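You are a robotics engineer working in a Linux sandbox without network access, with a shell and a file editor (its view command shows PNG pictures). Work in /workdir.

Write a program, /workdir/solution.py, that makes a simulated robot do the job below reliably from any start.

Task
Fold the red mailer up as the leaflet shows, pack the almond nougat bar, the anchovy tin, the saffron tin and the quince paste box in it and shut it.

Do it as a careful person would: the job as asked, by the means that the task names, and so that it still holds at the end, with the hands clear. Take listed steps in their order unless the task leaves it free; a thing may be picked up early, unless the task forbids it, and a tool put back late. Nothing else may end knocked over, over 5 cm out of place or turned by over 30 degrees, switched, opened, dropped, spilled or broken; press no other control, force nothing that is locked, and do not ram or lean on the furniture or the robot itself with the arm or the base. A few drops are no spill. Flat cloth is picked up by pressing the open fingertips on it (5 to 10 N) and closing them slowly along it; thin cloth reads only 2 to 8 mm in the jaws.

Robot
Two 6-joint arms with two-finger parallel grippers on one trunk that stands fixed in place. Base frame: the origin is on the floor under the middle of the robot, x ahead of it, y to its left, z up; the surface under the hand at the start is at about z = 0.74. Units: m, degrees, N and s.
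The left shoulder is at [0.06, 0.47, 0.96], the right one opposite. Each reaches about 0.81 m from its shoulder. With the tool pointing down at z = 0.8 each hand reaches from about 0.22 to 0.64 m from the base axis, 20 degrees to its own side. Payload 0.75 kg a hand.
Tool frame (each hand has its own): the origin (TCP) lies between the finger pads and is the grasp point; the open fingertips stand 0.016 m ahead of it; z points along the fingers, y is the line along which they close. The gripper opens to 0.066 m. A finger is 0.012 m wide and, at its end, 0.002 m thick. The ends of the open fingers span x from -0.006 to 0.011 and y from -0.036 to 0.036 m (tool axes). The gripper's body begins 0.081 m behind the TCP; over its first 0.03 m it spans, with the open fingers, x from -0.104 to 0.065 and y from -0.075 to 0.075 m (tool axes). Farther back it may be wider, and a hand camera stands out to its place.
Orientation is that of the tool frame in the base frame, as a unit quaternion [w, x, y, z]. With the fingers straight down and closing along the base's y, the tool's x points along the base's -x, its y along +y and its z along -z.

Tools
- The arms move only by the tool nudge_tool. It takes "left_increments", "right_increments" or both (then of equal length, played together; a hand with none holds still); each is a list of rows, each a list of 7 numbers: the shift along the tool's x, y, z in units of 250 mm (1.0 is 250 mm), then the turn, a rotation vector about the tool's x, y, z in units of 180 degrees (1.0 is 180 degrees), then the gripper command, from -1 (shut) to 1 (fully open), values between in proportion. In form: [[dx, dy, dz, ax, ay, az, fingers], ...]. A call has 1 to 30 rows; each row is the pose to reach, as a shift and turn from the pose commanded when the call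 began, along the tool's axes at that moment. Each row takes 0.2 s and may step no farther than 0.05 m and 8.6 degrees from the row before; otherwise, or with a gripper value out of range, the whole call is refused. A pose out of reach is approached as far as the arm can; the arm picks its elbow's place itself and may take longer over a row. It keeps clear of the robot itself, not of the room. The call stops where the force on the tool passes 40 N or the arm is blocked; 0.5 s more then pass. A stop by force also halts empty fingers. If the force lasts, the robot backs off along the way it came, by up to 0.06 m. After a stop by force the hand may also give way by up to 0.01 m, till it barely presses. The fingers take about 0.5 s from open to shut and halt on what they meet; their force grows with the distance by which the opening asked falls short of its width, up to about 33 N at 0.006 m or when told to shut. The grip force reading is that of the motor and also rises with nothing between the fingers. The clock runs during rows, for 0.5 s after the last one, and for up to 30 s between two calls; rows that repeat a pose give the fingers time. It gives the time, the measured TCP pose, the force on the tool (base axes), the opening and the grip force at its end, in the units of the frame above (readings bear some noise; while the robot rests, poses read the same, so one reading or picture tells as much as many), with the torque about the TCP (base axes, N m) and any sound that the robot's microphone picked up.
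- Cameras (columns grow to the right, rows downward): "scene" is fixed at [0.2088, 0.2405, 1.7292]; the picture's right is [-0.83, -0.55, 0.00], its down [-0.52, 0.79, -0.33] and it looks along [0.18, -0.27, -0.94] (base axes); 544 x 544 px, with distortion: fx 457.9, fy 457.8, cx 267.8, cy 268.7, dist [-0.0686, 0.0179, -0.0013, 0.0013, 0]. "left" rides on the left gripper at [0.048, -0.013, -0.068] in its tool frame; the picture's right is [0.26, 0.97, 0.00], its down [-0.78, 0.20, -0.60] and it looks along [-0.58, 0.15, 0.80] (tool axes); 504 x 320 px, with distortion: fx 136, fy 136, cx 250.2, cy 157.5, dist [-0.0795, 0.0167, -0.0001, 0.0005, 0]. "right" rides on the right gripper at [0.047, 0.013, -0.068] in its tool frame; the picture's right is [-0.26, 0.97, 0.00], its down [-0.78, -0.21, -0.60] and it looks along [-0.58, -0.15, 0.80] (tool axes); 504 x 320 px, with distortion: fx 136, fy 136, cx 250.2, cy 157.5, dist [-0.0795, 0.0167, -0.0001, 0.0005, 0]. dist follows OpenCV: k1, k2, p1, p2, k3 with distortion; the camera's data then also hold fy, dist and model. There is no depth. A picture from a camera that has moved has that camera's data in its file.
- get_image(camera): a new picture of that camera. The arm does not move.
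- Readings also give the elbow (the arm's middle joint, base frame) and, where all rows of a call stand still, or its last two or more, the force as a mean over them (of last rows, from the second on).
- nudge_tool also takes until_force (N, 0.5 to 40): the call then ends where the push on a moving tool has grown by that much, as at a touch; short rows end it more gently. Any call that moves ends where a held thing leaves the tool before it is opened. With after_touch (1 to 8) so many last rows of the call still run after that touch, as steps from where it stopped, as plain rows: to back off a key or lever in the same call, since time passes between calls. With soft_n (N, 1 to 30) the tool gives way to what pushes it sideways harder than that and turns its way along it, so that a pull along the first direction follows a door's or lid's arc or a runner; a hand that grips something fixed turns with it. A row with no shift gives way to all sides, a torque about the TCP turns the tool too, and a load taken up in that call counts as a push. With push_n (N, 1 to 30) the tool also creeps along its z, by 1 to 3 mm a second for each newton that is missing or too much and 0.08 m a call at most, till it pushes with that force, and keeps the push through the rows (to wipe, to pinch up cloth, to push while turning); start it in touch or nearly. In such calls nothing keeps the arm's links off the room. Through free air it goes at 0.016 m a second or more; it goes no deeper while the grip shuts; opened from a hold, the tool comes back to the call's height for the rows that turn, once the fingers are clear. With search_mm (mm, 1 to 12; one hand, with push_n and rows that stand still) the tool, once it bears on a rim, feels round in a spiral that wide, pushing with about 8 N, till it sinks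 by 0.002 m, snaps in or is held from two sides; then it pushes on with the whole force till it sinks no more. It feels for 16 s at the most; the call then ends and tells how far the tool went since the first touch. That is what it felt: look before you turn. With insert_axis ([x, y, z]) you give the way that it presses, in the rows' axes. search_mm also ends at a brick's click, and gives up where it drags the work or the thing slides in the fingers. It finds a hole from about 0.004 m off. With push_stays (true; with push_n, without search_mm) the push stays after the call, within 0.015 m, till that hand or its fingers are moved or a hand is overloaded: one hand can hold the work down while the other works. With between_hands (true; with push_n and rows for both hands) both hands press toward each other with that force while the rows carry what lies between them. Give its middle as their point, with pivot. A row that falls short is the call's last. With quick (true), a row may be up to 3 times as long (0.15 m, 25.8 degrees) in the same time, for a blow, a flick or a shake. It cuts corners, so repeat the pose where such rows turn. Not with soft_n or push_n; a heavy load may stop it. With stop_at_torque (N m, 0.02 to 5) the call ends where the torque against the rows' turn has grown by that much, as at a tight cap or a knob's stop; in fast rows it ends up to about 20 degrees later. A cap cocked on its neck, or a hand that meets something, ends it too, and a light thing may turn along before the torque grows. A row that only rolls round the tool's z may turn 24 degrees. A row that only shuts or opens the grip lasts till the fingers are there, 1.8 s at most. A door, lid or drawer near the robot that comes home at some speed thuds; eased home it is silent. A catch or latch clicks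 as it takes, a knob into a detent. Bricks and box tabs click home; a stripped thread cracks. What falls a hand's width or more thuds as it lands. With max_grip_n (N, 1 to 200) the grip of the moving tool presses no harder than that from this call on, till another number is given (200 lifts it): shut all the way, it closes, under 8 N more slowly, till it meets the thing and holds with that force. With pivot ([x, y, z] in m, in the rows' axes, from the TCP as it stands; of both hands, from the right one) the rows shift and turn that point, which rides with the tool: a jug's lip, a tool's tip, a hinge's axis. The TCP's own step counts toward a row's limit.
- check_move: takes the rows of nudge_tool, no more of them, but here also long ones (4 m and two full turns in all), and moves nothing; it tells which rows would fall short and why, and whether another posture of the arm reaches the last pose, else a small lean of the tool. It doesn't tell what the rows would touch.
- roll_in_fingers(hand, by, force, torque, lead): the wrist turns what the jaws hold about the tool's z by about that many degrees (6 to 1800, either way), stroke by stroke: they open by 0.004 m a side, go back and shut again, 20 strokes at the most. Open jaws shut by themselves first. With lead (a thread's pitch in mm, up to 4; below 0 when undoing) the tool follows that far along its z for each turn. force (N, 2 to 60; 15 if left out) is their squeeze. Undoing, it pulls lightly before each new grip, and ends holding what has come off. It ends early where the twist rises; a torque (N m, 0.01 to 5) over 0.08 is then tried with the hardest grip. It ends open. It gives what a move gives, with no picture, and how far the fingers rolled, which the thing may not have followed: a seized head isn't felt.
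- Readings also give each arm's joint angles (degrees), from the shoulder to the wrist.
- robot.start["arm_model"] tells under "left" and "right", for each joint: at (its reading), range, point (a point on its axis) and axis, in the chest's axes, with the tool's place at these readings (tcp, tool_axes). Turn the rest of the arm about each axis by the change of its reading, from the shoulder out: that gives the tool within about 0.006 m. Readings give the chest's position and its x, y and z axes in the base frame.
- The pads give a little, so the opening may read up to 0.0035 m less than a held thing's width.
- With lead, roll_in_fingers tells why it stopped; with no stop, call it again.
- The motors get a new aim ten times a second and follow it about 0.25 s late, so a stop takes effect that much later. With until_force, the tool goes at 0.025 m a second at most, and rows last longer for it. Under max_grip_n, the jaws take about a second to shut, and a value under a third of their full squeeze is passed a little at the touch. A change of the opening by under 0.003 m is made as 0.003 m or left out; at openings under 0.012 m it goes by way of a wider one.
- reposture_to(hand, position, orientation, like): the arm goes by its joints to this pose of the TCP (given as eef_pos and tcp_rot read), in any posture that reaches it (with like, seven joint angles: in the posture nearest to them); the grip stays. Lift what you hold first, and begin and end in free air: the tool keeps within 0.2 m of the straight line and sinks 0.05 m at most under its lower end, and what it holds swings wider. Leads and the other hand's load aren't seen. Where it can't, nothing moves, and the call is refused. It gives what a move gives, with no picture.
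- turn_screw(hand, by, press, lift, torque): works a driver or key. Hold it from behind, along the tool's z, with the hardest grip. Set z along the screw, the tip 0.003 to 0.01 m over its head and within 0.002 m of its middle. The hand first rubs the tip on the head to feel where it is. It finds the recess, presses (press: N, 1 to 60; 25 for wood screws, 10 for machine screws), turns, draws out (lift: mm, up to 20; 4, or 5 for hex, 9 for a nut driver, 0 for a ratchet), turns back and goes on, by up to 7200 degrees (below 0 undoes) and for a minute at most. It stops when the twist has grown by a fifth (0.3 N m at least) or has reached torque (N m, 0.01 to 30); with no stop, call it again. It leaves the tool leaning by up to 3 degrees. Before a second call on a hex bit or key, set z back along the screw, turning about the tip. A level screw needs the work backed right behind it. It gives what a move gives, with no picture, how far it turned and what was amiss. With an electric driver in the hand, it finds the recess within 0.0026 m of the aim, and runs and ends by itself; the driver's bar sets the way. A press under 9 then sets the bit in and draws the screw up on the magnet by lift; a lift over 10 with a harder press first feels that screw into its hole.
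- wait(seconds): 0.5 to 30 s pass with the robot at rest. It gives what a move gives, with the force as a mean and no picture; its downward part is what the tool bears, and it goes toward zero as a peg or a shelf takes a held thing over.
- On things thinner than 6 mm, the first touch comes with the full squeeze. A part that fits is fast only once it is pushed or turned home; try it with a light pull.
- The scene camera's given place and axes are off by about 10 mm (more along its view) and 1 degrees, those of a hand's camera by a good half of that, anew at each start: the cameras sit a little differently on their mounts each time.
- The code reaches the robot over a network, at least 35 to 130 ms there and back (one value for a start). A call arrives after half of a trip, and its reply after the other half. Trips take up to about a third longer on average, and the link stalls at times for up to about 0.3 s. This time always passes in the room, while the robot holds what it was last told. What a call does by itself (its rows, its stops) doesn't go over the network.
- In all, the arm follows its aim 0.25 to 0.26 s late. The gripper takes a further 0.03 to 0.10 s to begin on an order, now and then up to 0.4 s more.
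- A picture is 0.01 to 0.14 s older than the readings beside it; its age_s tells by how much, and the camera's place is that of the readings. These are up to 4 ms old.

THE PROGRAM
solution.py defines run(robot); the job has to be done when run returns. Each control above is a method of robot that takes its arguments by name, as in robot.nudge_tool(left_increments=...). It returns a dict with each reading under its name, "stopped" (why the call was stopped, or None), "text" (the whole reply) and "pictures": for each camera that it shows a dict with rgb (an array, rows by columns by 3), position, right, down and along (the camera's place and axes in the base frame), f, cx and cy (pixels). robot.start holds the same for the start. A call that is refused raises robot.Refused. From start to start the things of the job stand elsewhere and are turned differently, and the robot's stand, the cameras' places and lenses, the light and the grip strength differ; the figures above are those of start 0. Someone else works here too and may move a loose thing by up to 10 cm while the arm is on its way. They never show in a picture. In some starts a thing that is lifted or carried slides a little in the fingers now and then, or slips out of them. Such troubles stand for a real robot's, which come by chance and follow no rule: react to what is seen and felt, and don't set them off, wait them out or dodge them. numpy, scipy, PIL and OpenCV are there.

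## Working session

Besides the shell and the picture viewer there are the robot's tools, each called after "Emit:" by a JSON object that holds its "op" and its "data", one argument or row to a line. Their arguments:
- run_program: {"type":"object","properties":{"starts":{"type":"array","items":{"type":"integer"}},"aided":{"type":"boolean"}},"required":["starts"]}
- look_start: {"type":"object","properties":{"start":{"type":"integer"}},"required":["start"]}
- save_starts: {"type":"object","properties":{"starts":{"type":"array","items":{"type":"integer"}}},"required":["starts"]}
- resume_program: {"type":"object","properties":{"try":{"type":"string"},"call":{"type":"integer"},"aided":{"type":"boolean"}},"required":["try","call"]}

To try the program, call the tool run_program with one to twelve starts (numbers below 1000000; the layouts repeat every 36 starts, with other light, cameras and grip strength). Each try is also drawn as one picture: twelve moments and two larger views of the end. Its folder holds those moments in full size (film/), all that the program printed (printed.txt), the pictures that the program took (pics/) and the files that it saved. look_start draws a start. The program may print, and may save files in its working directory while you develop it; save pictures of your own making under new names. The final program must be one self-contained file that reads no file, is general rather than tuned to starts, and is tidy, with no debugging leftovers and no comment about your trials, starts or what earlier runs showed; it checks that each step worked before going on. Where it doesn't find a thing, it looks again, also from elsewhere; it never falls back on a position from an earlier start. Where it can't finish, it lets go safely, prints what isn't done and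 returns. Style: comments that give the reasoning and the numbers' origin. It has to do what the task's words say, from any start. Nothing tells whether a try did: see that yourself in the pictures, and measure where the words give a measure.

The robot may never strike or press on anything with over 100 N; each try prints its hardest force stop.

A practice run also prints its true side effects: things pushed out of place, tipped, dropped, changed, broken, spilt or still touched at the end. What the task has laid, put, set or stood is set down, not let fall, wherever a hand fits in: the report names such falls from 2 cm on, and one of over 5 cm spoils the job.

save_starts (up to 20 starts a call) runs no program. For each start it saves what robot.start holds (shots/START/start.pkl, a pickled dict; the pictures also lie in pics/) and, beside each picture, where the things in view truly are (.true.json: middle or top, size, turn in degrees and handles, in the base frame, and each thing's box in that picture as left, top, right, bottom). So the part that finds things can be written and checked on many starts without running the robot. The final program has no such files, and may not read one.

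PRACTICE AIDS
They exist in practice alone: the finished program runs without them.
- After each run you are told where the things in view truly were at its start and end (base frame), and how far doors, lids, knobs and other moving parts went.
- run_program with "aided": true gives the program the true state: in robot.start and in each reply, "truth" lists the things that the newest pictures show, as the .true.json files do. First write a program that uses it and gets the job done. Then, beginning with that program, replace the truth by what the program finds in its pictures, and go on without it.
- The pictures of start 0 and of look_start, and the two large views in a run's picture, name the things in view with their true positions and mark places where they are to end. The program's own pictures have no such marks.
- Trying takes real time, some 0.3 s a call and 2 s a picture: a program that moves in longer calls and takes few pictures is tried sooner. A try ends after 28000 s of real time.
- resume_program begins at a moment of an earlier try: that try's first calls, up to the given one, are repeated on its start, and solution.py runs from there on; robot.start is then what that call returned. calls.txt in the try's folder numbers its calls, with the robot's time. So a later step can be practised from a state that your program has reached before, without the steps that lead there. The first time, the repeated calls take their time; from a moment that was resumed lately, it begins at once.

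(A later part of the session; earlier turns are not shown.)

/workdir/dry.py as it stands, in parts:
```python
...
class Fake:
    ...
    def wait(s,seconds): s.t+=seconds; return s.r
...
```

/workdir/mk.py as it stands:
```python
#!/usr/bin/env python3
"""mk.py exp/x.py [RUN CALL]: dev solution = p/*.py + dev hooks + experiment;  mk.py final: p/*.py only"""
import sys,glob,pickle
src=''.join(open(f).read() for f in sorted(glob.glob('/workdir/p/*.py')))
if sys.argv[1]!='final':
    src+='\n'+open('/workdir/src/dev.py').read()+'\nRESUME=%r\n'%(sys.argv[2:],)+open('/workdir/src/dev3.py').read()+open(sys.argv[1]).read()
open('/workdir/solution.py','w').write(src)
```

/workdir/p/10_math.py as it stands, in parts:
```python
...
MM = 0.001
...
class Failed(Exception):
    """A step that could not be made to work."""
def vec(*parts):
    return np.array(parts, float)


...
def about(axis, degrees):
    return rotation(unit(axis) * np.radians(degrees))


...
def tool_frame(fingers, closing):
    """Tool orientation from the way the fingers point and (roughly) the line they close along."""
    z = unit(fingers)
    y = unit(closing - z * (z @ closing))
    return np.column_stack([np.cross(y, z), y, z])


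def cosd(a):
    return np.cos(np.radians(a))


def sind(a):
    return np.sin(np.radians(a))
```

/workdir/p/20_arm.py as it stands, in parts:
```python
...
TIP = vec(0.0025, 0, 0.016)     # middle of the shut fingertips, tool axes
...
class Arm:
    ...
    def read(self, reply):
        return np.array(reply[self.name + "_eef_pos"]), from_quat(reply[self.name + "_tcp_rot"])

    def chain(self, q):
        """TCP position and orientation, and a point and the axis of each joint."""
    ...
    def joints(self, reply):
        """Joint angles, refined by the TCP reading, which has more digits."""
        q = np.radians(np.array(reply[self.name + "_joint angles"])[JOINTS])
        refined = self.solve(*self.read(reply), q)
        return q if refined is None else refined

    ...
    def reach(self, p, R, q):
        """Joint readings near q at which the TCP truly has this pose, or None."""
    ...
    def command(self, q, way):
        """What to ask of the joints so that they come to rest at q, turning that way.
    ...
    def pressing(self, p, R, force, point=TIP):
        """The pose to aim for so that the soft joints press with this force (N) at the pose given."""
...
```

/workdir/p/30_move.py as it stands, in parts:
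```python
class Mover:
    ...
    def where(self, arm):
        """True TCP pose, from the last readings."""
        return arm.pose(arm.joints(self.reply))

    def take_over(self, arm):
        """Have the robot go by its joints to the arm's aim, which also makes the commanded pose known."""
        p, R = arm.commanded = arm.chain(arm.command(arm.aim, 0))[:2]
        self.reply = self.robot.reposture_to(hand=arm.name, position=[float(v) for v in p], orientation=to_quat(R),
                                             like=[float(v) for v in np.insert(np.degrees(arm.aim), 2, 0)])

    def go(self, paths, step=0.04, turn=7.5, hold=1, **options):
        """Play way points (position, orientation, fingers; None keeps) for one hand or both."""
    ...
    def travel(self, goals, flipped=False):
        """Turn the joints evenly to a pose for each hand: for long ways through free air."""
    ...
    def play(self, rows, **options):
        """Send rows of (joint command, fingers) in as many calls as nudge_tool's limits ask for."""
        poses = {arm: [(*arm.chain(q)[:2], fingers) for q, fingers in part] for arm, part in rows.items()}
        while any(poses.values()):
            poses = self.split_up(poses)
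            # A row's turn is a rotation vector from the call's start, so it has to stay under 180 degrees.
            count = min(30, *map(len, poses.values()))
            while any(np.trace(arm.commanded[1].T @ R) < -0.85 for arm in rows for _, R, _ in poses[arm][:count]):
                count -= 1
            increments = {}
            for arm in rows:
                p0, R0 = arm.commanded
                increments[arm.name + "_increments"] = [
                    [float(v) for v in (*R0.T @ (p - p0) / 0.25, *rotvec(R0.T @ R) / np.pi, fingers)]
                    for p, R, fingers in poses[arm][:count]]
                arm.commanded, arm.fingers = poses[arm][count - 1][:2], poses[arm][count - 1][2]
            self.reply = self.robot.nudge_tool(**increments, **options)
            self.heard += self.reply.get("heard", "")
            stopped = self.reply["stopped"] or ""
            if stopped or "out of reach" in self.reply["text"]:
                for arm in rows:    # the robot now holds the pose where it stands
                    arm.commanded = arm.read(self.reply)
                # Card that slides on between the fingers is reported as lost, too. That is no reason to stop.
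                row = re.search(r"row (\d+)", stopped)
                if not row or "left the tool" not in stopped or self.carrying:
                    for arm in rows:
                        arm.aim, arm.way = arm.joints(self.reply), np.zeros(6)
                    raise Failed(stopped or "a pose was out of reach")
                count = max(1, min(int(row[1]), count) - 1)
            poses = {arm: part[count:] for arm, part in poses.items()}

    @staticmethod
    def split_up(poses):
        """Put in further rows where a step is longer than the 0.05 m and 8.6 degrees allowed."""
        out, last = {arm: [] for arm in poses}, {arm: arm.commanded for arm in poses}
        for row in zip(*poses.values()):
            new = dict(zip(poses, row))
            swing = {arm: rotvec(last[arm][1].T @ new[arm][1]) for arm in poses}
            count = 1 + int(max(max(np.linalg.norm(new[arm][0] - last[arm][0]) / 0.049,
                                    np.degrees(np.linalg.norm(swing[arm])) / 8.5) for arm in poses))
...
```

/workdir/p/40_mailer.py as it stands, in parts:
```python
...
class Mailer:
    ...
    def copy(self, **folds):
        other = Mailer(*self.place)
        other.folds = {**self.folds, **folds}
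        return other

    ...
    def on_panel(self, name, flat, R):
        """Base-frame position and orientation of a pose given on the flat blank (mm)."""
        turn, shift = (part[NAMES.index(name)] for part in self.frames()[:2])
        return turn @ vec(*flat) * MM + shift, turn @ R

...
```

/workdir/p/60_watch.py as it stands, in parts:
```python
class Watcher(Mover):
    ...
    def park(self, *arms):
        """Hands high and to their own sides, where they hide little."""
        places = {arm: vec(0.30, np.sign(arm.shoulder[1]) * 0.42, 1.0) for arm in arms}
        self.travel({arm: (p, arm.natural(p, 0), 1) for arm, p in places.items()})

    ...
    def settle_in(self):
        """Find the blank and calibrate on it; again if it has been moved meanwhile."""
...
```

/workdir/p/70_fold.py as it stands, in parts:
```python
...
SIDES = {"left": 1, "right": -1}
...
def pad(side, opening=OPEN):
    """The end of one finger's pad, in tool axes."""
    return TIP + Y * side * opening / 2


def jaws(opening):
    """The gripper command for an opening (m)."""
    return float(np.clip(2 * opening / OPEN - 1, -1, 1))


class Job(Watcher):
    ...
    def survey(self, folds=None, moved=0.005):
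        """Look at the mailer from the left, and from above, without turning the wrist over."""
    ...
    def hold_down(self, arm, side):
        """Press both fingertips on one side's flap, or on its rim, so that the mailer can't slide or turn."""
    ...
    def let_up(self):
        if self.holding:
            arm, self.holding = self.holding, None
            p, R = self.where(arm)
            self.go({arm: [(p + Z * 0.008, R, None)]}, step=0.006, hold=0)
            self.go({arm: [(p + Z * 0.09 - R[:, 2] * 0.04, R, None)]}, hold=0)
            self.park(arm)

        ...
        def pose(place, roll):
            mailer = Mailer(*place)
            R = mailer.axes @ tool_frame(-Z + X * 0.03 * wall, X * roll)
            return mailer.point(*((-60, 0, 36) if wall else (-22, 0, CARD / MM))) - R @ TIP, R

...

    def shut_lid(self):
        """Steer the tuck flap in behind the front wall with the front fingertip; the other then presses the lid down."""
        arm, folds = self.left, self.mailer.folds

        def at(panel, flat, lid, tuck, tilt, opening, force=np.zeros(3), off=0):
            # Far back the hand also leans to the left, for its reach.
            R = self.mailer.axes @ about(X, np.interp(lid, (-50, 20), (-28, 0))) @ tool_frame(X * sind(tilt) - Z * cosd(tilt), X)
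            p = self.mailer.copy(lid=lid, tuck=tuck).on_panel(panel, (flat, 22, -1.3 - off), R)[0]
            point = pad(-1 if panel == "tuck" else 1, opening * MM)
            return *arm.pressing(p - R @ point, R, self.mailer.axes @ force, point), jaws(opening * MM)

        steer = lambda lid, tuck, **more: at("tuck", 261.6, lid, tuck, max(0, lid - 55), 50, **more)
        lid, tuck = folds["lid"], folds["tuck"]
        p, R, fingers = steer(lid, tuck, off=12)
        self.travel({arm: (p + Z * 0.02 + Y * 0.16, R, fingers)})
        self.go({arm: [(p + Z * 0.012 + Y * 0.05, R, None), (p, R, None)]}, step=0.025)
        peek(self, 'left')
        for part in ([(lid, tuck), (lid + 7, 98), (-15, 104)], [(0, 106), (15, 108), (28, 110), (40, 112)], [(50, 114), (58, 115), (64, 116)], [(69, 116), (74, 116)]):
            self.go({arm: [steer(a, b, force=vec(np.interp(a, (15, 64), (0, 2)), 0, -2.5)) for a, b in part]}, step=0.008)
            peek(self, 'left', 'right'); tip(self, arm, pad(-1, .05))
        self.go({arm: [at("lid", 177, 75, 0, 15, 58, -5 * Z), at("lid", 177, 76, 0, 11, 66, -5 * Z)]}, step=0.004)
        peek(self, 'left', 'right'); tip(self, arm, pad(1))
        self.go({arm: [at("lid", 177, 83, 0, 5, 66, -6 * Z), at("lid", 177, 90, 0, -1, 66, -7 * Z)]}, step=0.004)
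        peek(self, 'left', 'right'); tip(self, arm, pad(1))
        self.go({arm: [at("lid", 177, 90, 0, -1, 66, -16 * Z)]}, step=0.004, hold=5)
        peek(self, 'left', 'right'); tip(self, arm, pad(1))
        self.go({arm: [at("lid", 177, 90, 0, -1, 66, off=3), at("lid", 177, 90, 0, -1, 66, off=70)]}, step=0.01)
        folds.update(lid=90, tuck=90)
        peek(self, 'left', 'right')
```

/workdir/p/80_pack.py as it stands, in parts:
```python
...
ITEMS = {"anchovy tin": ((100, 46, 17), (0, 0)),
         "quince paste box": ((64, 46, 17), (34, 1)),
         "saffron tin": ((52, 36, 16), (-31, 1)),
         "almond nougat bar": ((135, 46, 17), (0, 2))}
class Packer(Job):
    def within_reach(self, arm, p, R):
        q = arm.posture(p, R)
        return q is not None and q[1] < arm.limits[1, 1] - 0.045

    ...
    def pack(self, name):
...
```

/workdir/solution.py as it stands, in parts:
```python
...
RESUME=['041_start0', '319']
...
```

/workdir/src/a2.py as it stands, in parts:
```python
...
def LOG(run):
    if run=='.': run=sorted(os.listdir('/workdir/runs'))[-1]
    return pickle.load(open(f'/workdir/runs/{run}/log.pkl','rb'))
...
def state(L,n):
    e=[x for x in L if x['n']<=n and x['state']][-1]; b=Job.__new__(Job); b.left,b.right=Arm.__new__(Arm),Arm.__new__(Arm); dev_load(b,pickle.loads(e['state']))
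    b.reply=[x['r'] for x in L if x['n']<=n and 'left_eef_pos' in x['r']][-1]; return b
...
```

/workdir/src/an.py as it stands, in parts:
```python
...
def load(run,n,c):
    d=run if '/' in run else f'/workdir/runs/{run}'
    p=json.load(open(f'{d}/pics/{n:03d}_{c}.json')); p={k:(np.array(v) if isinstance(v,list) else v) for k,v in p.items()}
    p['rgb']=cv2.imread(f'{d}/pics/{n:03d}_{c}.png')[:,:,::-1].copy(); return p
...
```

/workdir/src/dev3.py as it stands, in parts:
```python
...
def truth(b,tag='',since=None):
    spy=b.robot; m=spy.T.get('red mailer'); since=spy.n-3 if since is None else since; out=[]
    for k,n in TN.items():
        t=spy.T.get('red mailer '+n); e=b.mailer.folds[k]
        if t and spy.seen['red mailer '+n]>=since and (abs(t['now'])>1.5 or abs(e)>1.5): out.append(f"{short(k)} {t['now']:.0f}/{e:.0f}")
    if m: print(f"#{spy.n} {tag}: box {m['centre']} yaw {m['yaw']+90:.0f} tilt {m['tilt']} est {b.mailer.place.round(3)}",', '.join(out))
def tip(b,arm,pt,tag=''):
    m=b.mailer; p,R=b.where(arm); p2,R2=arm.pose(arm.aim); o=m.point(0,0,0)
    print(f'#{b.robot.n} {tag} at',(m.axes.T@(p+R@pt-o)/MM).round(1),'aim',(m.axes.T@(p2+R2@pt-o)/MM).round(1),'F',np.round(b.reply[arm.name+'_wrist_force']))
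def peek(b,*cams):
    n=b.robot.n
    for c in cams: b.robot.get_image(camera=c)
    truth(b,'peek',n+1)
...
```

Emit:
{"op": "resume_program", "data": {
  "try": "041_start0",
  "call": 319,
  "aided": true
}}

```text
start 0: the program ran to its end; ended at 905 s after 108 calls; force stops 0; side effects: none; picture: runs/042_start0/film.png
truly, at the start (base frame, m): red mailer middle [0.35, 0.148, 0.741], turned -80.0 degrees; almond nougat bar middle [0.328, -0.225, 0.752], turned 67.0 degrees; red mailer inside top [0.354, 0.149, 0.743], turned -80.0 degrees; anchovy tin middle [0.4, -0.255, 0.752], turned 67.0 degrees; saffron tin middle [0.476, -0.333, 0.752], turned 157.0 degrees; quince paste box middle [0.508, -0.255, 0.752], turned 157.0 degrees; red mailer right outer wall middle [0.372, 0.023, 0.741], turned to -0.0 degrees (shut 90.0, open 0.0); red mailer right front ear middle [0.286, 0.014, 0.741], turned to -0.0 degrees (shut 90.0, open 0.0); red mailer right wall top middle [0.378, -0.009, 0.741], turned to 0.0 degrees (shut 90.0, open 0.0); red mailer front wall middle [0.264, 0.133, 0.741], turned to 0.0 degrees (shut 90.0, open 0.0); red mailer right back ear middle [0.457, 0.044, 0.741], turned to 0.0 degrees (shut 90.0, open 0.0); red mailer right inner wall middle [0.384, -0.04, 0.741], turned to 0.0 degrees (shut 90.0, open 0.0); red mailer back wall middle [0.437, 0.164, 0.741], turned to -0.0 degrees (shut 90.0, open 0.0); black treats tray middle [0.418, -0.263, 0.746], turned 67.0 degrees; red mailer left outer wall middle [0.328, 0.274, 0.741], turned to -0.0 degrees (shut 90.0, open 0.0); red mailer right lid wing middle [0.542, 0.072, 0.741], turned to 0.0 degrees (shut 90.0, open 0.0)
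truly, at the end (base frame, m): red mailer middle [0.239, 0.06, 0.741], turned -87.0 degrees; almond nougat bar middle [0.328, -0.225, 0.752], turned 67.0 degrees; red mailer inside top [0.243, 0.06, 0.743], turned -87.0 degrees; anchovy tin middle [0.4, -0.255, 0.752], turned 67.0 degrees; saffron tin middle [0.476, -0.333, 0.752], turned 157.0 degrees; quince paste box middle [0.508, -0.255, 0.752], turned 157.0 degrees; red mailer left lid wing middle [0.315, 0.15, 0.858], turned to 90.3 degrees (shut 90.0, open 0.0); black treats tray middle [0.418, -0.263, 0.746], turned 67.0 degrees; red mailer left wall top middle [0.235, 0.155, 0.8], turned to 80.5 degrees (shut 90.0, open 0.0); red mailer left back ear middle [0.267, 0.156, 0.769], turned to 89.5 degrees (shut 90.0, open 0.0); red mailer left outer wall middle [0.235, 0.158, 0.771], turned to 89.6 degrees (shut 90.0, open 0.0); red mailer left inner wall middle [0.235, 0.151, 0.772], turned to 98.7 degrees (shut 90.0, open 0.0); red mailer tuck flap middle [0.352, 0.065, 0.905], turned to 87.1 degrees (shut 90.0, open 0.0); red mailer lid middle [0.334, 0.064, 0.843], turned to -41.2 degrees (shut 90.0, open 0.0); red mailer right lid wing middle [0.322, -0.024, 0.858], turned to 87.9 degrees (shut 90.0, open 0.0); red mailer back wall middle [0.298, 0.063, 0.771], turned to 91.1 degrees (shut 90.0, open 0.0)
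truly, parts that move: red mailer right outer wall turns from 90 (shut) to 0 (open) degrees: -0 at the start, -0 to 90.5 on the way, 89.6 at the end; red mailer right front ear turns from 90 (shut) to 0 (open) degrees: -0 at the start, -0 to -0 on the way, -0 at the end; red mailer right wall top turns from 90 (shut) to 0 (open) degrees: 0 at the start, 0 to 79.8 on the way, 79.8 at the end; red mailer front wall turns from 90 (shut) to 0 (open) degrees: 0 at the start, 0 to 90.1 on the way, 89.9 at the end; red mailer right back ear turns from 90 (shut) to 0 (open) degrees: 0 at the start, 0 to 0 on the way, 0 at the end; red mailer right inner wall turns from 90 (shut) to 0 (open) degrees: 0 at the start, 0 to 99.5 on the way, 99.4 at the end; red mailer back wall turns from 90 (shut) to 0 (open) degrees: -0 at the start, -0 to 91.4 on the way, 91.1 at the end; red mailer left outer wall turns from 90 (shut) to 0 (open) degrees: -0 at the start, -0 to 90.5 on the way, 89.6 at the end
: 0}
#397 : box [0.339, 0.059, 0.741] yaw -6 tilt 0 est [ 0.345  0.057 -6.874] front 90/92, back 89/88, lid -51/-49, tuck 81/83, LW 90/93, LO 90/87, LR 80/80, LI 99/96, RW 88/89, RO 90/89, RR 80/81, RI 99/99
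#400 peek: box [0.339, 0.059, 0.741] yaw -6 tilt 0 est [ 0.345  0.057 -6.874] front 90/92, back 89/88, lid -51/-49, tuck 81/83, LW 90/93, LR 80/80, RW 88/89, RO 90/89, RR 80/81, RI 99/99
#403 peek: box [0.284, 0.058, 0.741] yaw -1 tilt 0 est [ 0.345  0.057 -6.874] back 90/88, lid -44/-49, tuck 84/83, LW 90/93, LR 80/80, RW 88/89, RO 90/89, RR 80/81, RI 99/99
#403  at [ 64.8  24.4 169.5] aim [ 64.2  23.1 167.5] F [ 13. -10.  -0.]
#406 peek: box [0.24, 0.054, 0.742] yaw 3 tilt 0 est [ 0.345  0.057 -6.874] back 91/88, lid -44/-49, tuck 154/83, LW 90/93, LR 80/80, LI 99/96, RW 88/89, RO 90/89, RR 80/81, RI 99/99
#406  at [-15.8  25.1 128.8] aim [-22.4  24.5 121.5] F [10. -9.  3.]
#409 peek: box [0.234, 0.058, 0.741] yaw 0 tilt 0 est [ 0.345  0.057 -6.874] back 91/88, lid -44/-49, tuck 88/83, LW 90/93, LR 80/80, LI 99/96, RW 88/89, RO 90/89, RR 80/81, RI 99/99
#409  at [-16.1  28.  100. ] aim [-36.6  25.8  81.3] F [12. -7.  8.]
#412 peek: box [0.235, 0.058, 0.747] yaw 0 tilt 6 est [ 0.345  0.057 -6.874] back 91/88, lid -30/-49, tuck 88/83, LW 90/93, LR 80/80, LI 99/96, RW 88/89, RO 90/89, RR 80/81, RI 99/99
#412  at [-14.4  27.7 103.9] aim [-40.   26.1  63.1] F [ 4.  5. 35.]
#415 peek: box [0.232, 0.058, 0.745] yaw 0 tilt 3 est [ 0.345  0.057 -6.874] back 91/88, lid -46/-49, tuck 88/83, LW 90/93, LR 80/80, LI 99/96, RW 88/89, RO 90/89, RR 80/81, RI 99/99
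#415  at [ 42.8  31.  105. ] aim [ 0.6 25.8 70. ] F [10.  5. 20.]
#418 peek: box [0.232, 0.058, 0.745] yaw 0 tilt 3 est [ 0.345  0.057 -6.874] back 91/88, lid -57/-49, tuck 88/83, LW 90/93, LR 80/80, LI 99/96, RW 88/89, RO 90/89, RR 80/81, RI 99/99
#418  at [49.  33.2 87.4] aim [-2.9 26.5 53.3] F [14.  0. 14.]
#421 peek: box [0.232, 0.058, 0.745] yaw 0 tilt 3 est [ 0.345  0.057 -6.874] back 91/88, lid -57/-49, tuck 88/83, LW 90/93, LR 80/80, LI 99/96, RW 88/89, RO 90/89, RR 80/81, RI 99/99
#421  at [49.  34.4 86.6] aim [-8.5 32.4 41.4] F [22. -8. 26.]
#424 peek: box [0.239, 0.057, 0.743] yaw 0 tilt 5 est [ 0.345  0.057 -6.874] back 91/88, lid -36/90, tuck 87/90, LW 90/93, LR 80/80, LI 99/96, RW 88/89, RO 90/89, RR 80/81, RI 99/99
#427 peek: box [0.239, 0.06, 0.741] yaw 3 tilt 0 est [ 0.345  0.057 -6.874] back 91/88, lid -41/90, tuck 87/90, LW 90/93, LO 90/87, LR 80/80, LI 99/96, RW 88/89, RR 80/81
real 594
```

```bash
cd /workdir && cut -c1-260 runs/042_start0/printed.txt | head -50
```

```text
width 0.0018
#329 peek: box [0.345, 0.057, 0.742] yaw -5 tilt 0 est [ 0.348  0.054 -6.955] front 90/91, back 89/91, lid -86/-0, tuck 136/2, LW 90/93, LR 80/80, RW 88/90, RO 90/87, RR 80/82, RI 99/99
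#333 : box [0.339, 0.059, 0.741] yaw -6 tilt 0 est [ 0.345  0.057 -6.944] front 90/91, back 89/88, lid -51/-49, tuck 81/82, LW 90/93, LO 90/86, LR 80/79, RW 88/89, RO 90/88, RR 80/82, RI 99/99
anchovy tin tool z [ 0.    0.07 -1.  ]
  grip 0.0 5.8
#345 : box [0.339, 0.059, 0.741] yaw -6 tilt 0 est [ 0.345  0.058 -7.301] front 90/92, back 89/90, lid -51/-48, tuck 81/80, LW 90/93, LO 90/86, LR 80/79, LI 99/97, RW 88/89, RO 90/88, RR 80/82, RI 99/99
#350 peek: box [0.339, 0.059, 0.741] yaw -6 tilt 0 est [ 0.345  0.058 -7.301] front 90/92, back 89/90, lid -51/-48, tuck 81/80, LW 90/93, LO 90/86, LR 80/79, LI 99/97, RW 88/89, RR 80/82
   {'centre': [0.4, -0.255, 0.752], 'yaw': 67.0, 'tilt': 0}
quince paste box tool z [ 0.    0.21 -0.98]
  grip 0.0 7.0
#359 : box [0.339, 0.059, 0.741] yaw -6 tilt 0 est [ 0.347  0.057 -7.072] front 90/90, back 89/89, lid -51/-45, tuck 81/77, LW 90/93, LO 90/88, LR 80/79, LI 99/97, RW 88/89, RO 90/88, RR 80/82, RI 99/99
#364 peek: box [0.339, 0.059, 0.741] yaw -6 tilt 0 est [ 0.347  0.057 -7.072] front 90/90, back 89/89, lid -51/-45, tuck 81/77, LW 90/93, LO 90/88, LR 80/79, LI 99/97, RW 88/89, RR 80/82
   {'centre': [0.508, -0.255, 0.752], 'yaw': 157.0, 'tilt': 0}
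saffron tin tool z [ 0.  0. -1.]
  grip 0.0 19.4
#373 : box [0.339, 0.059, 0.741] yaw -6 tilt 0 est [ 0.346  0.059 -7.169] front 90/91, back 89/87, lid -51/-51, tuck 81/79, LW 90/93, LO 90/90, LR 80/79, LI 99/97, RW 88/89, RO 90/91, RR 80/82, RI 99/99
#378 peek: box [0.339, 0.059, 0.741] yaw -6 tilt 0 est [ 0.346  0.059 -7.169] front 90/91, back 89/87, lid -51/-51, tuck 81/79, LW 90/93, LR 80/79, RW 88/89, RO 90/91, RR 80/82, RI 99/99
   {'centre': [0.476, -0.333, 0.752], 'yaw': 157.0, 'tilt': 0}
almond nougat bar tool z [ 0.    0.07 -1.  ]
  grip 0.0 1.2
#387 : box [0.339, 0.059, 0.741] yaw -6 tilt 0 est [ 0.346  0.058 -7.122] front 90/91, back 89/86, lid -51/-51, tuck 81/77, LW 90/93, LO 90/90, LR 80/80, LI 99/97, RW 88/89, RO 90/91, RR 80/82, RI 99/99
#392 peek: box [0.339, 0.059, 0.741] yaw -6 tilt 0 est [ 0.346  0.058 -7.122] front 90/91, back 89/86, lid -51/-51, tuck 81/77, LW 90/93, LO 90/90, LR 80/80, LI 99/97, RW 88/89, RR 80/82
   {'centre': [0.328, -0.225, 0.752], 'yaw': 67.0, 'tilt': 0}
#397 : box [0.339, 0.059, 0.741] yaw -6 tilt 0 est [ 0.345  0.057 -6.874] front 90/92, back 89/88, lid -51/-49, tuck 81/83, LW 90/93, LO 90/87, LR 80/80, LI 99/96, RW 88/89, RO 90/89, RR 80/81, RI 99/99
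#400 peek: box [0.339, 0.059, 0.741] yaw -6 tilt 0 est [ 0.345  0.057 -6.874] front 90/92, back 89/88, lid -51/-49, tuck 81/83, LW 90/93, LR 80/80, RW 88/89, RO 90/89, RR 80/81, RI 99/99
#403 peek: box [0.284, 0.058, 0.741] yaw -1 tilt 0 est [ 0.345  0.057 -6.874] back 90/88, lid -44/-49, tuck 84/83, LW 90/93, LR 80/80, RW 88/89, RO 90/89, RR 80/81, RI 99/99
#403  at [ 64.8  24.4 169.5] aim [ 64.2  23.1 167.5] F [ 13. -10.  -0.]
#406 peek: box [0.24, 0.054, 0.742] yaw 3 tilt 0 est [ 0.345  0.057 -6.874] back 91/88, lid -44/-49, tuck 154/83, LW 90/93, LR 80/80, LI 99/96, RW 88/89, RO 90/89, RR 80/81, RI 99/99
#406  at [-15.8  25.1 128.8] aim [-22.4  24.5 121.5] F [10. -9.  3.]
#409 peek: box [0.234, 0.058, 0.741] yaw 0 tilt 0 est [ 0.345  0.057 -6.874] back 91/88, lid -44/-49, tuck 88/83, LW 90/93, LR 80/80, LI 99/96, RW 88/89, RO 90/89, RR 80/81, RI 99/99
#409  at [-16.1  28.  100. ] aim [-36.6  25.8  81.3] F [12. -7.  8.]
#412 peek: box [0.235, 0.058, 0.747] yaw 0 tilt 6 est [ 0.345  0.057 -6.874] back 91/88, lid -30/-49, tuck 88/83, LW 90/93, LR 80/80, LI 99/96, RW 88/89, RO 90/89, RR 80/81, RI 99/99
#412  at [-14.4  27.7 103.9] aim [-40.   26.1  63.1] F [ 4.  5. 35.]
#415 peek: box [0.232, 0.058, 0.745] yaw 0 tilt 3 est [ 0.345  0.057 -6.874] back 91/88, lid -46/-49, tuck 88/83, LW 90/93, LR 80/80, LI 99/96, RW 88/89, RO 90/89, RR 80/81, RI 99/99
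#415  at [ 42.8  31.  105. ] aim [ 0.6 25.8 70. ] F [10.  5. 20.]
#418 peek: box [0.232, 0.058, 0.745] yaw 0 tilt 3 est [ 0.345  0.057 -6.874] back 91/88, lid -57/-49, tuck 88/83, LW 90/93, LR 80/80, LI 99/96, RW 88/89, RO 90/89, RR 80/81, RI 99/99
#418  at [49.  33.2 87.4] aim [-2.9 26.5 53.3] F [14.  0. 14.]
#421 peek: box [0.232, 0.058, 0.745] yaw 0 tilt 3 est [ 0.345  0.057 -6.874] back 91/88, lid -57/-49, tuck 88/83, LW 90/93, LR 80/80, LI 99/96, RW 88/89, RO 90/89, RR 80/81, RI 99/99
#421  at [49.  34.4 86.6] aim [-8.5 32.4 41.4] F [22. -8. 26.]
#424 peek: box [0.239, 0.057, 0.743] yaw 0 tilt 5 est [ 0.345  0.057 -6.874] back 91/88, lid -36/90, tuck 87/90, LW 90/93, LR 80/80, LI 99/96, RW 88/89, RO 90/89, RR 80/81, RI 99/99
#427 peek: box [0.239, 0.06, 0.741] yaw 3 tilt 0 est [ 0.345  0.057 -6.874] back 91/88, lid -41/90, tuck 87/90, LW 90/93, LO 90/87, LR 80/80, LI 99/96, RW 88/89, RR 80/81
real 594
```

View /workdir/runs/042_start0/film.png

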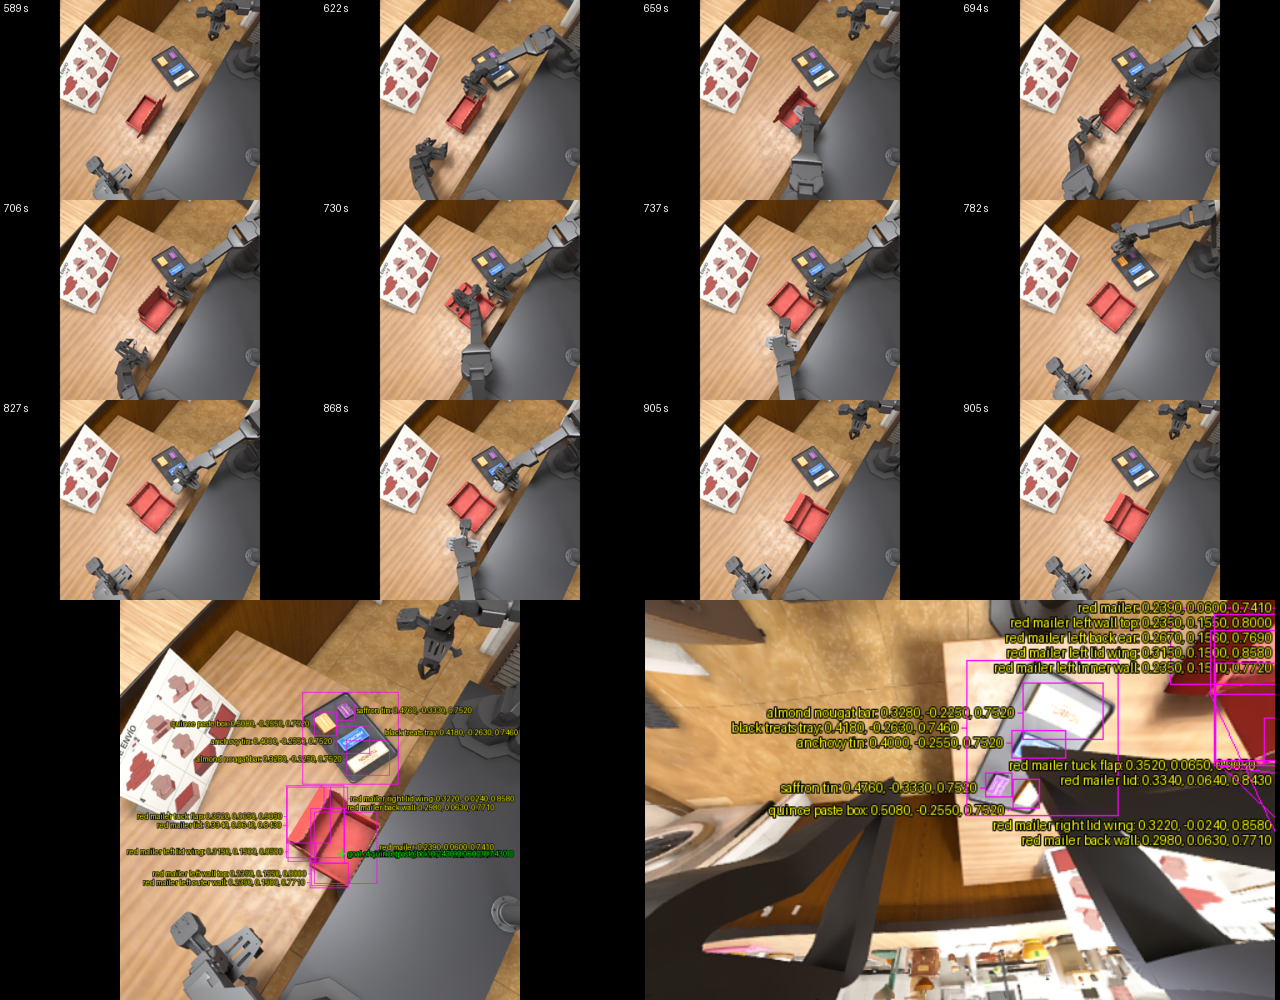

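```bash
cd /workdir && sed -n 1,40p runs/042_start0/calls.txt | cut -c1-200; cat > /tmp/a.py <<'E'
exec(open('/workdir/src/a2.py').read())
L=LOG('042_start0')
for e in L:
    if 335<=e['n']<=349 and 'right_eef_pos' in e['r']:
        b=state(L,e['n']); p,R=b.where(b.right)
        print(e['n'],e['kind'],e['kw'],(p+R@TIP).round(4).tolist(),R[:,1].round(2),e['r']['right_grip_width'],e['r']['right_gripper_force'],e['r']['time'],e['r']['right_wrist_force'])
print(L[-1]['T']['anchovy tin'])
print([e for e in L if e['n']==340][0]['r']['text'][:1500])
E
python3 /tmp/a.py
```

```text
1 0.8 s reposture_to
2 1.6 s reposture_to
3 3.8 s nudge_tool
4 5.6 s nudge_tool
5 5.7 s get_image
6 8.4 s nudge_tool
7 8.4 s get_image
8 12.2 s nudge_tool
9 12.3 s get_image
10 15.0 s nudge_tool
11 15.1 s get_image
12 19.3 s nudge_tool
13 19.4 s get_image
14 23.6 s nudge_tool
15 23.7 s get_image
16 27.1 s nudge_tool
17 27.2 s get_image
18 31.6 s nudge_tool
19 31.7 s get_image
20 35.3 s nudge_tool
21 38.5 s nudge_tool
22 38.6 s get_image
23 43.3 s nudge_tool
24 43.4 s get_image
25 48.0 s nudge_tool
26 48.1 s get_image
27 52.5 s nudge_tool
28 52.6 s get_image
29 56.2 s nudge_tool
30 56.3 s get_image
31 59.5 s nudge_tool
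32 59.6 s get_image
33 64.9 s nudge_tool
34 65.0 s get_image
35 69.5 s nudge_tool
36 69.5 s get_image
37 73.4 s nudge_tool
38 74.4 s nudge_tool
39 77.4 s nudge_tool
40 79.4 s nudge_tool
335 nudge_tool {} [0.3154, -0.0524, 0.9488] [ 0.99 -0.1   0.03] 0.042 0.1 742.0 [0.0, 1.3, -5.3]
336 nudge_tool {} [0.2994, -0.4223, 0.9889] [-0.19  0.98  0.04] 0.066 0.1 746.6 [7.2, 2.6, 1.4]
337 nudge_tool {} [0.299, -0.4228, 0.9888] [-0.19  0.98  0.04] 0.066 0.1 748.8 [4.6, 1.4, 1.2]
338 nudge_tool {} [0.413, -0.2523, 0.8566] [-0.92  0.4  -0.01] 0.0621 0.1 751.2 [-6.4, -5.5, 1.5]
339 nudge_tool {} [0.4141, -0.2518, 0.7924] [-0.91  0.41 -0.02] 0.0621 0.0 752.2 [0.9, 0.5, 2.5]
340 nudge_tool {} [0.4136, -0.2501, 0.7645] [-0.91  0.41 -0.01] 0.0621 0.0 753.9 [-2.6, -2.7, 3.9]
341 nudge_tool {'max_grip_n': 12} [0.4132, -0.2497, 0.7637] [-0.91  0.4  -0.01] 0.0 5.8 759.5 [-2.4, -1.6, 2.7]
342 nudge_tool {} [0.4119, -0.25, 0.8492] [-0.92  0.4  -0.01] 0.0 6.6 761.0 [0.0, 0.1, -5.9]
343 nudge_tool {} [0.2963, -0.1328, 0.851] [-0.99  0.14 -0.03] 0.0 6.6 762.9 [2.2, 1.7, -4.0]
344 nudge_tool {} [0.3582, 0.0623, 0.8615] [-0.99  0.13 -0.03] 0.0 6.4 765.7 [-10.6, -19.2, -1.6]
346 nudge_tool {} [0.3606, 0.0664, 0.7896] [-0.99  0.14 -0.03] 0.0 6.3 768.4 [0.4, 1.0, 3.2]
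347 nudge_tool {} [0.3596, 0.0644, 0.7716] [-0.99  0.14 -0.03] 0.0 6.3 770.0 [-10.8, -18.4, 2.0]
348 nudge_tool {'max_grip_n': 200} [0.3605, 0.0647, 0.7715] [-0.99  0.14 -0.03] 0.0519 0.1 771.8 [-5.8, -11.1, 2.2]
349 nudge_tool {} [0.3588, 0.0628, 0.8614] [-0.99  0.14 -0.03] 0.0519 0.0 774.2 [2.4, 3.8, -6.0]
{'name': 'anchovy tin', 'centre': [0.4, -0.255, 0.752], 'size': [0.1, 0.046, 0.017], 'yaw': 67.0, 'tilt': 0, 'foot_top_z': [0.744, 0.761]}
time: 753.9
left_eef_pos: [0.2894, 0.4195, 0.9986]
left_tcp_rot: [-0.025, 0.089, 0.996, -0.018]
left_wrist_force: [6.0, -2.2, 0.7]
left_wrist_torque: [0.01, -0.11, -0.1]
left_grip_width: 0.066
left_gripper_force: 0.0
left_joint angles: [10.5, -20.4, 0.0, 122.7, 2.3, 80.4, -0.3]
left_elbow: [0.0121, 0.4789, 1.2622]
right_eef_pos: [0.4089, -0.247, 0.7813]
right_tcp_rot: [0.053, -0.558, 0.828, 0.014]
right_wrist_force: [-2.6, -2.7, 3.9]
right_wrist_torque: [-0.08, 0.1, -0.03]
right_grip_width: 0.0621
right_gripper_force: 0.0
right_joint angles: [31.7, 27.1, 0.0, 110.1, 3.0, 36.8, -38.5]
right_elbow: [0.2211, -0.3702, 1.1998]
right joints allow a turn about the tool's z of: [210.0, -130.0]
chest position: [0.0001, -0.0, 0.9599]
chest axes: [[1.0, 0.0, 0.0], [0.0, 1.0, 0.0], [0.0, 0.0, 1.0]]
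```

```bash
cd /workdir && cat > /tmp/a.py <<'E'
exec(open('/workdir/src/a2.py').read())
L=LOG('041_start0')
for e in L:
    if 303<=e['n']<=319 and 'right_eef_pos' in e['r']:
        r=e['r']; print(e['n'],e['kind'],r['right_eef_pos'],r['right_wrist_force'],r['right_joint angles'],r['stopped'])
L=LOG('042_start0')
for e in L:
    if 320<=e['n']<=345 and 'right_eef_pos' in e['r']:
        b=state(L,e['n']); r=e['r']; a=b.right; print(e['n'],np.degrees(a.joints(r)-a.aim).round(1),r['right_wrist_force'], r['stopped'])
E
python3 /tmp/a.py
```

```text
303 nudge_tool [0.2994, -0.0431, 0.8258] [-4.8, -6.8, 2.6] [56.6, 26.4, 0.0, 103.7, 20.7, 29.9, 133.9] None
304 nudge_tool [0.2969, -0.0441, 0.8118] [-1.2, -5.5, 15.7] [56.6, 27.9, 0.0, 104.4, 22.7, 28.2, 131.3] None
305 reposture_to [0.297, -0.0439, 0.8118] [-1.6, -4.9, 16.3] [56.6, 28.0, 0.0, 104.4, 22.6, 28.3, 131.2] None
306 nudge_tool [0.297, -0.0439, 0.8118] [-0.8, -4.6, 15.2] [56.6, 28.0, 0.0, 104.4, 22.6, 28.3, 131.2] None
307 nudge_tool [0.297, -0.0438, 0.8118] [-0.2, -4.0, 15.2] [56.6, 28.0, 0.0, 104.3, 22.6, 28.3, 131.2] None
308 nudge_tool [0.297, -0.0448, 0.8119] [0.3, -5.0, 18.3] [56.6, 28.0, 0.0, 104.3, 22.5, 28.6, 131.2] None
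309 nudge_tool [0.2968, -0.0451, 0.812] [-2.0, -2.0, 0.6] [56.5, 28.0, 0.0, 104.3, 22.5, 28.9, 131.3] stopped in row 8 (left hand): the held thing left the tool; the commanded pose is now the measured one
310 nudge_tool [0.2968, -0.0453, 0.8121] [-2.0, -2.3, -0.2] [56.5, 27.9, 0.0, 104.2, 22.5, 29.0, 131.3] None
311 wait [0.2968, -0.0453, 0.8122] [-0.2, -1.8, -0.2] [56.5, 27.9, 0.0, 104.2, 22.5, 29.0, 131.3] None
313 nudge_tool [0.2969, -0.0452, 0.8124] [-1.4, -1.6, 0.9] [56.5, 27.9, 0.0, 104.2, 22.5, 29.1, 131.3] None
315 nudge_tool [0.2969, -0.0451, 0.8124] [-1.4, -1.3, -0.2] [56.5, 27.9, 0.0, 104.2, 22.5, 29.1, 131.3] None
316 nudge_tool [0.2971, -0.0452, 0.8124] [-0.6, -0.3, -0.5] [56.5, 28.0, 0.0, 104.1, 22.5, 29.1, 131.3] None
317 nudge_tool [0.2971, -0.0451, 0.8124] [-1.0, -1.2, -0.6] [56.5, 28.0, 0.0, 104.1, 22.5, 29.1, 131.3] None
320 [-0.7 -1.6 -0.9  0.   0.1 -0.5] [0.8, 0.2, 0.9] None
321 [-0.7 -1.6 -0.9  0.   0.1 -0.5] [-0.5, 0.4, -0.2] None
322 [-0.7 -1.6 -0.9  0.   0.1 -0.5] [-0.5, -0.9, 0.0] None
324 [-0.7 -1.6 -0.9  0.   0.1 -0.5] [-0.6, -0.8, -0.3] None
325 [-0.7 -1.6 -0.9  0.   0.2 -0.4] [0.7, 0.1, 1.7] None
326 [-0.6 -1.6 -0.9  0.   0.1 -0.4] [0.2, -0.3, 0.0] None
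330 [-0.6 -1.6 -0.9  0.   0.1 -0.4] [-0.5, 0.0, -0.4] None
331 [-0.6 -1.6 -0.9  0.   0.1 -0.4] [0.6, -1.1, 0.5] None
334 [-0.7 -2.  -0.7  0.4 -0.6 -0.2] [0.3, 2.2, -5.8] None
335 [-0.9 -2.3 -0.1  0.4 -1.2 -0.6] [0.0, 1.3, -5.3] None
336 [-2.7 -1.9  0.7  2.5 -1.4 -2.4] [7.2, 2.6, 1.4] None
337 [-2.7 -1.9  0.7  2.4 -1.3 -2.4] [4.6, 1.4, 1.2] None
338 [-1.  -2.  -0.7  1.8 -0.3 -1.3] [-6.4, -5.5, 1.5] None
339 [-0.8 -2.4 -0.4  1.6 -0.3 -0.8] [0.9, 0.5, 2.5] None
340 [-0.8 -2.  -0.5  2.3 -0.3 -1.4] [-2.6, -2.7, 3.9] None
341 [-0.7 -1.8 -0.6  2.3 -0.2 -1.6] [-2.4, -1.6, 2.7] None
342 [-0.6 -1.8 -0.6  1.8 -0.7 -1.1] [0.0, 0.1, -5.9] None
343 [-0.8 -2.1 -0.3  0.  -0.9  0. ] [2.2, 1.7, -4.0] None
344 [-0.7 -0.6 -4.3 -0.6  1.7 -0.2] [-10.6, -19.2, -1.6] None
```

```bash
cd /workdir
python3 - <<'E'
s=open('p/30_move.py').read()
a=s.index("            if stopped or \"out of reach\"")
b=s.index("    @staticmethod")
s=s[:a]+'''            if stopped or "out of reach" in self.reply["text"]:
                for arm in (self.left, self.right) if stopped else rows:    # the robot now holds the poses where it stands
                    arm.commanded = arm.read(self.reply)
                # Card that slides on between the fingers is reported as lost, too. That is no reason to stop.
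                row = re.search(r"row (\\d+)", stopped)
                if not row or "left the tool" not in stopped or self.carrying:
                    for arm in rows:
                        arm.aim, arm.way = arm.joints(self.reply), np.zeros(6)
                    raise Failed(stopped or "a pose was out of reach")
                count = max(0, min(int(row[1]), count) - 1)
                # A hand that was pressing has to take that up again.
                length = max(map(len, poses.values()))
                for arm in {self.left, self.right} - set(poses):
                    poses[arm] = [(*arm.chain(arm.command(arm.aim, arm.way))[:2], arm.fingers)] * length
            poses = {arm: part[count:] for arm, part in poses.items()}

'''+s[b:]
s=s.replace('''            while any(np.trace(arm.commanded[1].T @ R) < -0.85 for arm in rows for _, R, _ in poses[arm][:count]):''','''            while any(np.trace(arm.commanded[1].T @ R) < -0.85 for arm in poses for _, R, _ in poses[arm][:count]):''')
s=s.replace('''            increments = {}
            for arm in rows:''','''            increments = {}
            for arm in poses:''')
s=s.replace("if stopped else rows:","if stopped else poses:").replace("count = max(0, min(int(row[1]), count) - 1)","count = min(max(1, min(int(row[1]), count) - 1), max(map(len, poses.values())) - 1)")
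open('p/30_move.py','w').write(s)
s=open('p/80_pack.py').read()
s=s.replace("return q is not None and q[1] < arm.limits[1, 1] - 0.045","return q is not None and q[1] < arm.limits[1, 1] - 0.045 and q[2] > 0.5")
open('p/80_pack.py','w').write(s)
s=open('p/70_fold.py').read()
a=s.index("    def shut_lid")
s=s[:a]+'''    def shut_lid(self):
        """Steer the tuck flap in behind the front wall with the front fingertip; the other then presses the lid down."""
        arm, folds = self.left, self.mailer.folds

        def at(panel, flat, lid, tuck, tilt, opening, force=np.zeros(3), off=0):
            # Far back the hand also leans to the left, for its reach.
            R = self.mailer.axes @ about(X, np.interp(lid, (-50, 20), (-28, 0))) @ tool_frame(X * sind(tilt) - Z * cosd(tilt), X)
            p = self.mailer.copy(lid=lid, tuck=tuck).on_panel(panel, (flat, 10, -1.3 - off), R)[0]
            point = pad(-1 if panel == "tuck" else 1, opening * MM)
            return *arm.pressing(p - R @ point, R, self.mailer.axes @ force, point), jaws(opening * MM)

        def steer(lid, tuck, pushing=1, off=0):
            force = vec(np.interp(lid, (-45, 0, 40, 70), (-1.5, -0.5, 1.5, 2.5)), 0, np.interp(lid, (-45, 0), (-2, -4.5)))
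            return at("tuck", 261.6, lid, tuck, np.interp(lid, (10, 42, 75), (0, -8, 25)), 44, force * pushing, off)

        lid, tuck = folds["lid"], folds["tuck"]
        p, R, fingers = steer(lid, tuck, 0, 12)
        self.travel({arm: (p + Z * 0.02 + Y * 0.16, R, fingers)})
        self.go({arm: [(p + Z * 0.012 + Y * 0.05, R, None), (p, R, None)]}, step=0.025)
        peek(self, 'left')
        for part in ([(lid + 2, tuck + 6), (lid + 10, 95), (-15, 100)], [(0, 102), (12, 102)], [(28, 102), (42, 106)], [(50, 109), (58, 111), (63, 112)], [(68, 112), (73, 112)]):
            self.go({arm: [steer(a, b) for a, b in part]}, step=0.008)
            peek(self, 'left', 'right'); tip(self, arm, pad(-1, .044))
            if part[-1][0] > 10:
                self.let_up()
        self.go({arm: [at("lid", 188, 74, 0, 22, 54, -5 * Z), at("lid", 188, 76, 0, 14, 66, -5 * Z)]}, step=0.004)
        peek(self, 'left', 'right'); tip(self, arm, pad(1))
        self.go({arm: [at("lid", 188, 83, 0, 6, 66, -6 * Z), at("lid", 188, 90, 0, -3, 66, -7 * Z)]}, step=0.004)
        peek(self, 'left', 'right'); tip(self, arm, pad(1))
        self.go({arm: [at("lid", 188, 90, 0, -3, 66, -16 * Z)]}, step=0.004, hold=5)
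        peek(self, 'left', 'right'); tip(self, arm, pad(1))
        self.go({arm: [at("lid", 188, 90, 0, -3, 66, off=3), at("lid", 188, 90, 0, -3, 66, off=70)]}, step=0.01)
        folds.update(lid=90, tuck=90)
        peek(self, 'left', 'right')
'''
open('p/70_fold.py','w').write(s)
E
cat > exp/k3.py <<'E'
def _find(b,name):
    t=b.robot.T[name]; off=vec(*getattr(b,'off',(0,0)),0)
    return vec(*t['centre'][:2],.744)+off,t['yaw']
Packer.find_item=_find
def main(b):
    L,Rr=b.left,b.right; b.__class__=Packer
    if not RESUME:
        b.settle_in(); b.mailer.place[:]=(.345,.054,-7); b.locked|={'left','right'}
        b.mailer.folds.update({'lid':-49,'tuck':82,'front':90,'back':90,**{s+' '+k:v for s in SIDES for k,v in(('outer',90),('rim',80),('inner',100),('back ear',90),('front ear',90),('wing',90))}})
    b.off=(.004,-.001)
    b.take_over(Rr)
    for n in ITEMS: b.pack(n)
    b.survey({'lid':5,'tuck':5}); truth(b)
    b.hold_down(Rr,'right')
    b.shut_lid(); b.park(L,Rr); b.reply=b.robot.wait(seconds=5); peek(b,'scene')
E
python3 mk.py exp/k3.py && python3 dry.py -g 0 2>&1 | tail -75 | cut -c1-150 | grep -v "centre\|grip"; python3 - <<'E'
import pickle
L=pickle.load(open('/workdir/runs/042_start0/log.pkl','rb')); print([e['n'] for e in L if e['state']][:14])
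E
```

```text
  ['pack:1163'] right [61, 57, 36, 1, 82, -22] 
  ['pack:1165'] right [61, 62, 41, 2, 72, -23] 
  ['pack:1166'] right [61, 63, 42, 2, 71, -23] 
  ['pack:1168'] right [61, 63, 42, 2, 71, -23] f-/back:4 f-/lid:4
  ['pack:1169'] right [61, 55, 36, 1, 82, -22] 
  ['pack:1171'] right [55, 16, 109, 3, 50, -30] 
quince paste box tool z [ 0.    0.21 -0.98]
  ['pack:1151'] right [29, 31, 85, -12, 56, 58] 
  ['pack:1152'] right [29, 37, 88, -13, 47, 61] 
  ['pack:1153'] right [29, 40, 89, -14, 44, 62] 
  ['pack:1154'] right [29, 40, 89, -14, 44, 62] 
  ['pack:1157'] right [29, 29, 85, -11, 56, 58] 
  ['pack:1162'] right [53, 13, 115, 9, 41, -37] 
  ['pack:1163'] right [62, 59, 33, 4, 76, -22] 
  ['pack:1165'] right [62, 62, 38, 5, 68, -23] 
  ['pack:1166'] right [62, 63, 39, 5, 66, -24] 
  ['pack:1168'] right [62, 63, 39, 5, 66, -24] 
  ['pack:1169'] right [62, 57, 33, 4, 76, -22] 
  ['pack:1171'] right [52, 13, 115, 9, 41, -37] 
saffron tin tool z [ 0.  0. -1.]
  ['pack:1151'] right [17, 25, 94, 0, 60, 41] 
  ['pack:1152'] right [17, 32, 97, 0, 50, 41] 
  ['pack:1153'] right [17, 35, 97, 0, 47, 41] 
  ['pack:1154'] right [17, 35, 97, 0, 47, 41] 
  ['pack:1157'] right [17, 24, 94, 0, 59, 41] 
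  ['pack:1162'] right [56, 18, 106, 0, 55, -28] 
  ['pack:1163'] right [60, 52, 46, 0, 81, -23] 
  ['pack:1165'] right [60, 56, 50, 0, 73, -23] 
  ['pack:1166'] right [60, 57, 51, 0, 72, -23] 
  ['pack:1168'] right [60, 57, 51, 0, 72, -23] 
  ['pack:1169'] right [60, 50, 46, 0, 81, -23] 
  ['pack:1171'] right [56, 18, 106, 0, 55, -28] 
almond nougat bar tool z [ 0.    0.07 -1.  ]
  ['pack:1151'] right [41, 10, 117, 2, 48, -28] 
  ['pack:1152'] right [41, 20, 119, 3, 36, -29] 
  ['pack:1153'] right [41, 24, 120, 3, 32, -29] 
  ['pack:1154'] right [41, 24, 120, 3, 32, -29] 
  ['pack:1157'] right [41, 11, 116, 2, 47, -27] 
  ['pack:1162'] right [55, 17, 108, 2, 50, -30] 
  ['pack:1163'] right [61, 57, 36, 1, 82, -22] 
  ['pack:1165'] right [61, 59, 40, 1, 76, -23] 
  ['pack:1166'] right [61, 60, 41, 1, 75, -23] 
  ['pack:1168'] right [61, 60, 41, 1, 75, -23] 
  ['pack:1169'] right [61, 55, 36, 1, 82, -22] 
  ['pack:1171'] right [55, 16, 109, 3, 50, -30] 
  ['survey:798'] left [43, 2, 120, 0, 56, -21] 
  ['hold_down:824'] right [53, 14, 106, 18, 39, 115] 
  ['hold_down:824'] right [53, 13, 106, 20, 38, 137] 
  ['hold_down:825', 'press:803'] right [56, 26, 103, 24, 29, 133] 
  ['hold_down:825', 'press:804'] right [56, 29, 105, 25, 28, 132] f+/RR:-14 f+/RI:-1 f-/RR:-5 f-/RI:0 f+/RO:-7 f-/RO:-5 f-/RFE:-1 f-/front:-2 minx:0.2
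  ['shut_lid:1091'] left [20, 29, 74, 29, 71, -85] 
  ['shut_lid:1092'] left [36, 48, 43, 25, 75, -65] 
  ['shut_lid:1095'] left [45, 35, 62, 11, 74, -55] f-/tuck:0
  ['shut_lid:1095'] left [52, 33, 68, 2, 77, -46] 
  ['shut_lid:1098', 'let_up:832'] right [57, 26, 104, 24, 30, 133] f+/RO:3 f+/RR:2 f+/RI:4 f-/RO:3 f-/RR:4
  ['shut_lid:1098', 'let_up:833'] right [55, 12, 101, 16, 47, 142] 
  ['shut_lid:1098', 'let_up:834'] right [12, -21, 122, 0, 78, 0] 
  ['shut_lid:1095'] left [53, 36, 72, 6, 76, -45] 
  ['shut_lid:1095'] left [61, 27, 93, -14, 51, -27] 
  ['shut_lid:1095'] left [66, 28, 100, -30, 43, -10] minx:0.216
  ['shut_lid:1099'] left [64, 29, 96, -16, 48, -23] minx:0.202 f-/front:1
  ['shut_lid:1101'] left [58, 35, 86, 3, 61, -41] 
  ['shut_lid:1103'] left [58, 36, 87, 3, 61, -41] 
  ['shut_lid:1105'] left [58, 27, 81, 2, 71, -40] 
  ['park:637'] left [12, -21, 122, 0, 78, 0] 
  ['park:637'] right [12, -21, 122, 0, 78, 0] 
real 10
start 0 sim time 155
[319, 321, 322, 323, 324, 326, 327, 328, 329, 330, 331, 332, 333, 334]
```

```bash
cd /workdir && python3 mk.py exp/k3.py 042_start0 337
```

```text
(no output)
```

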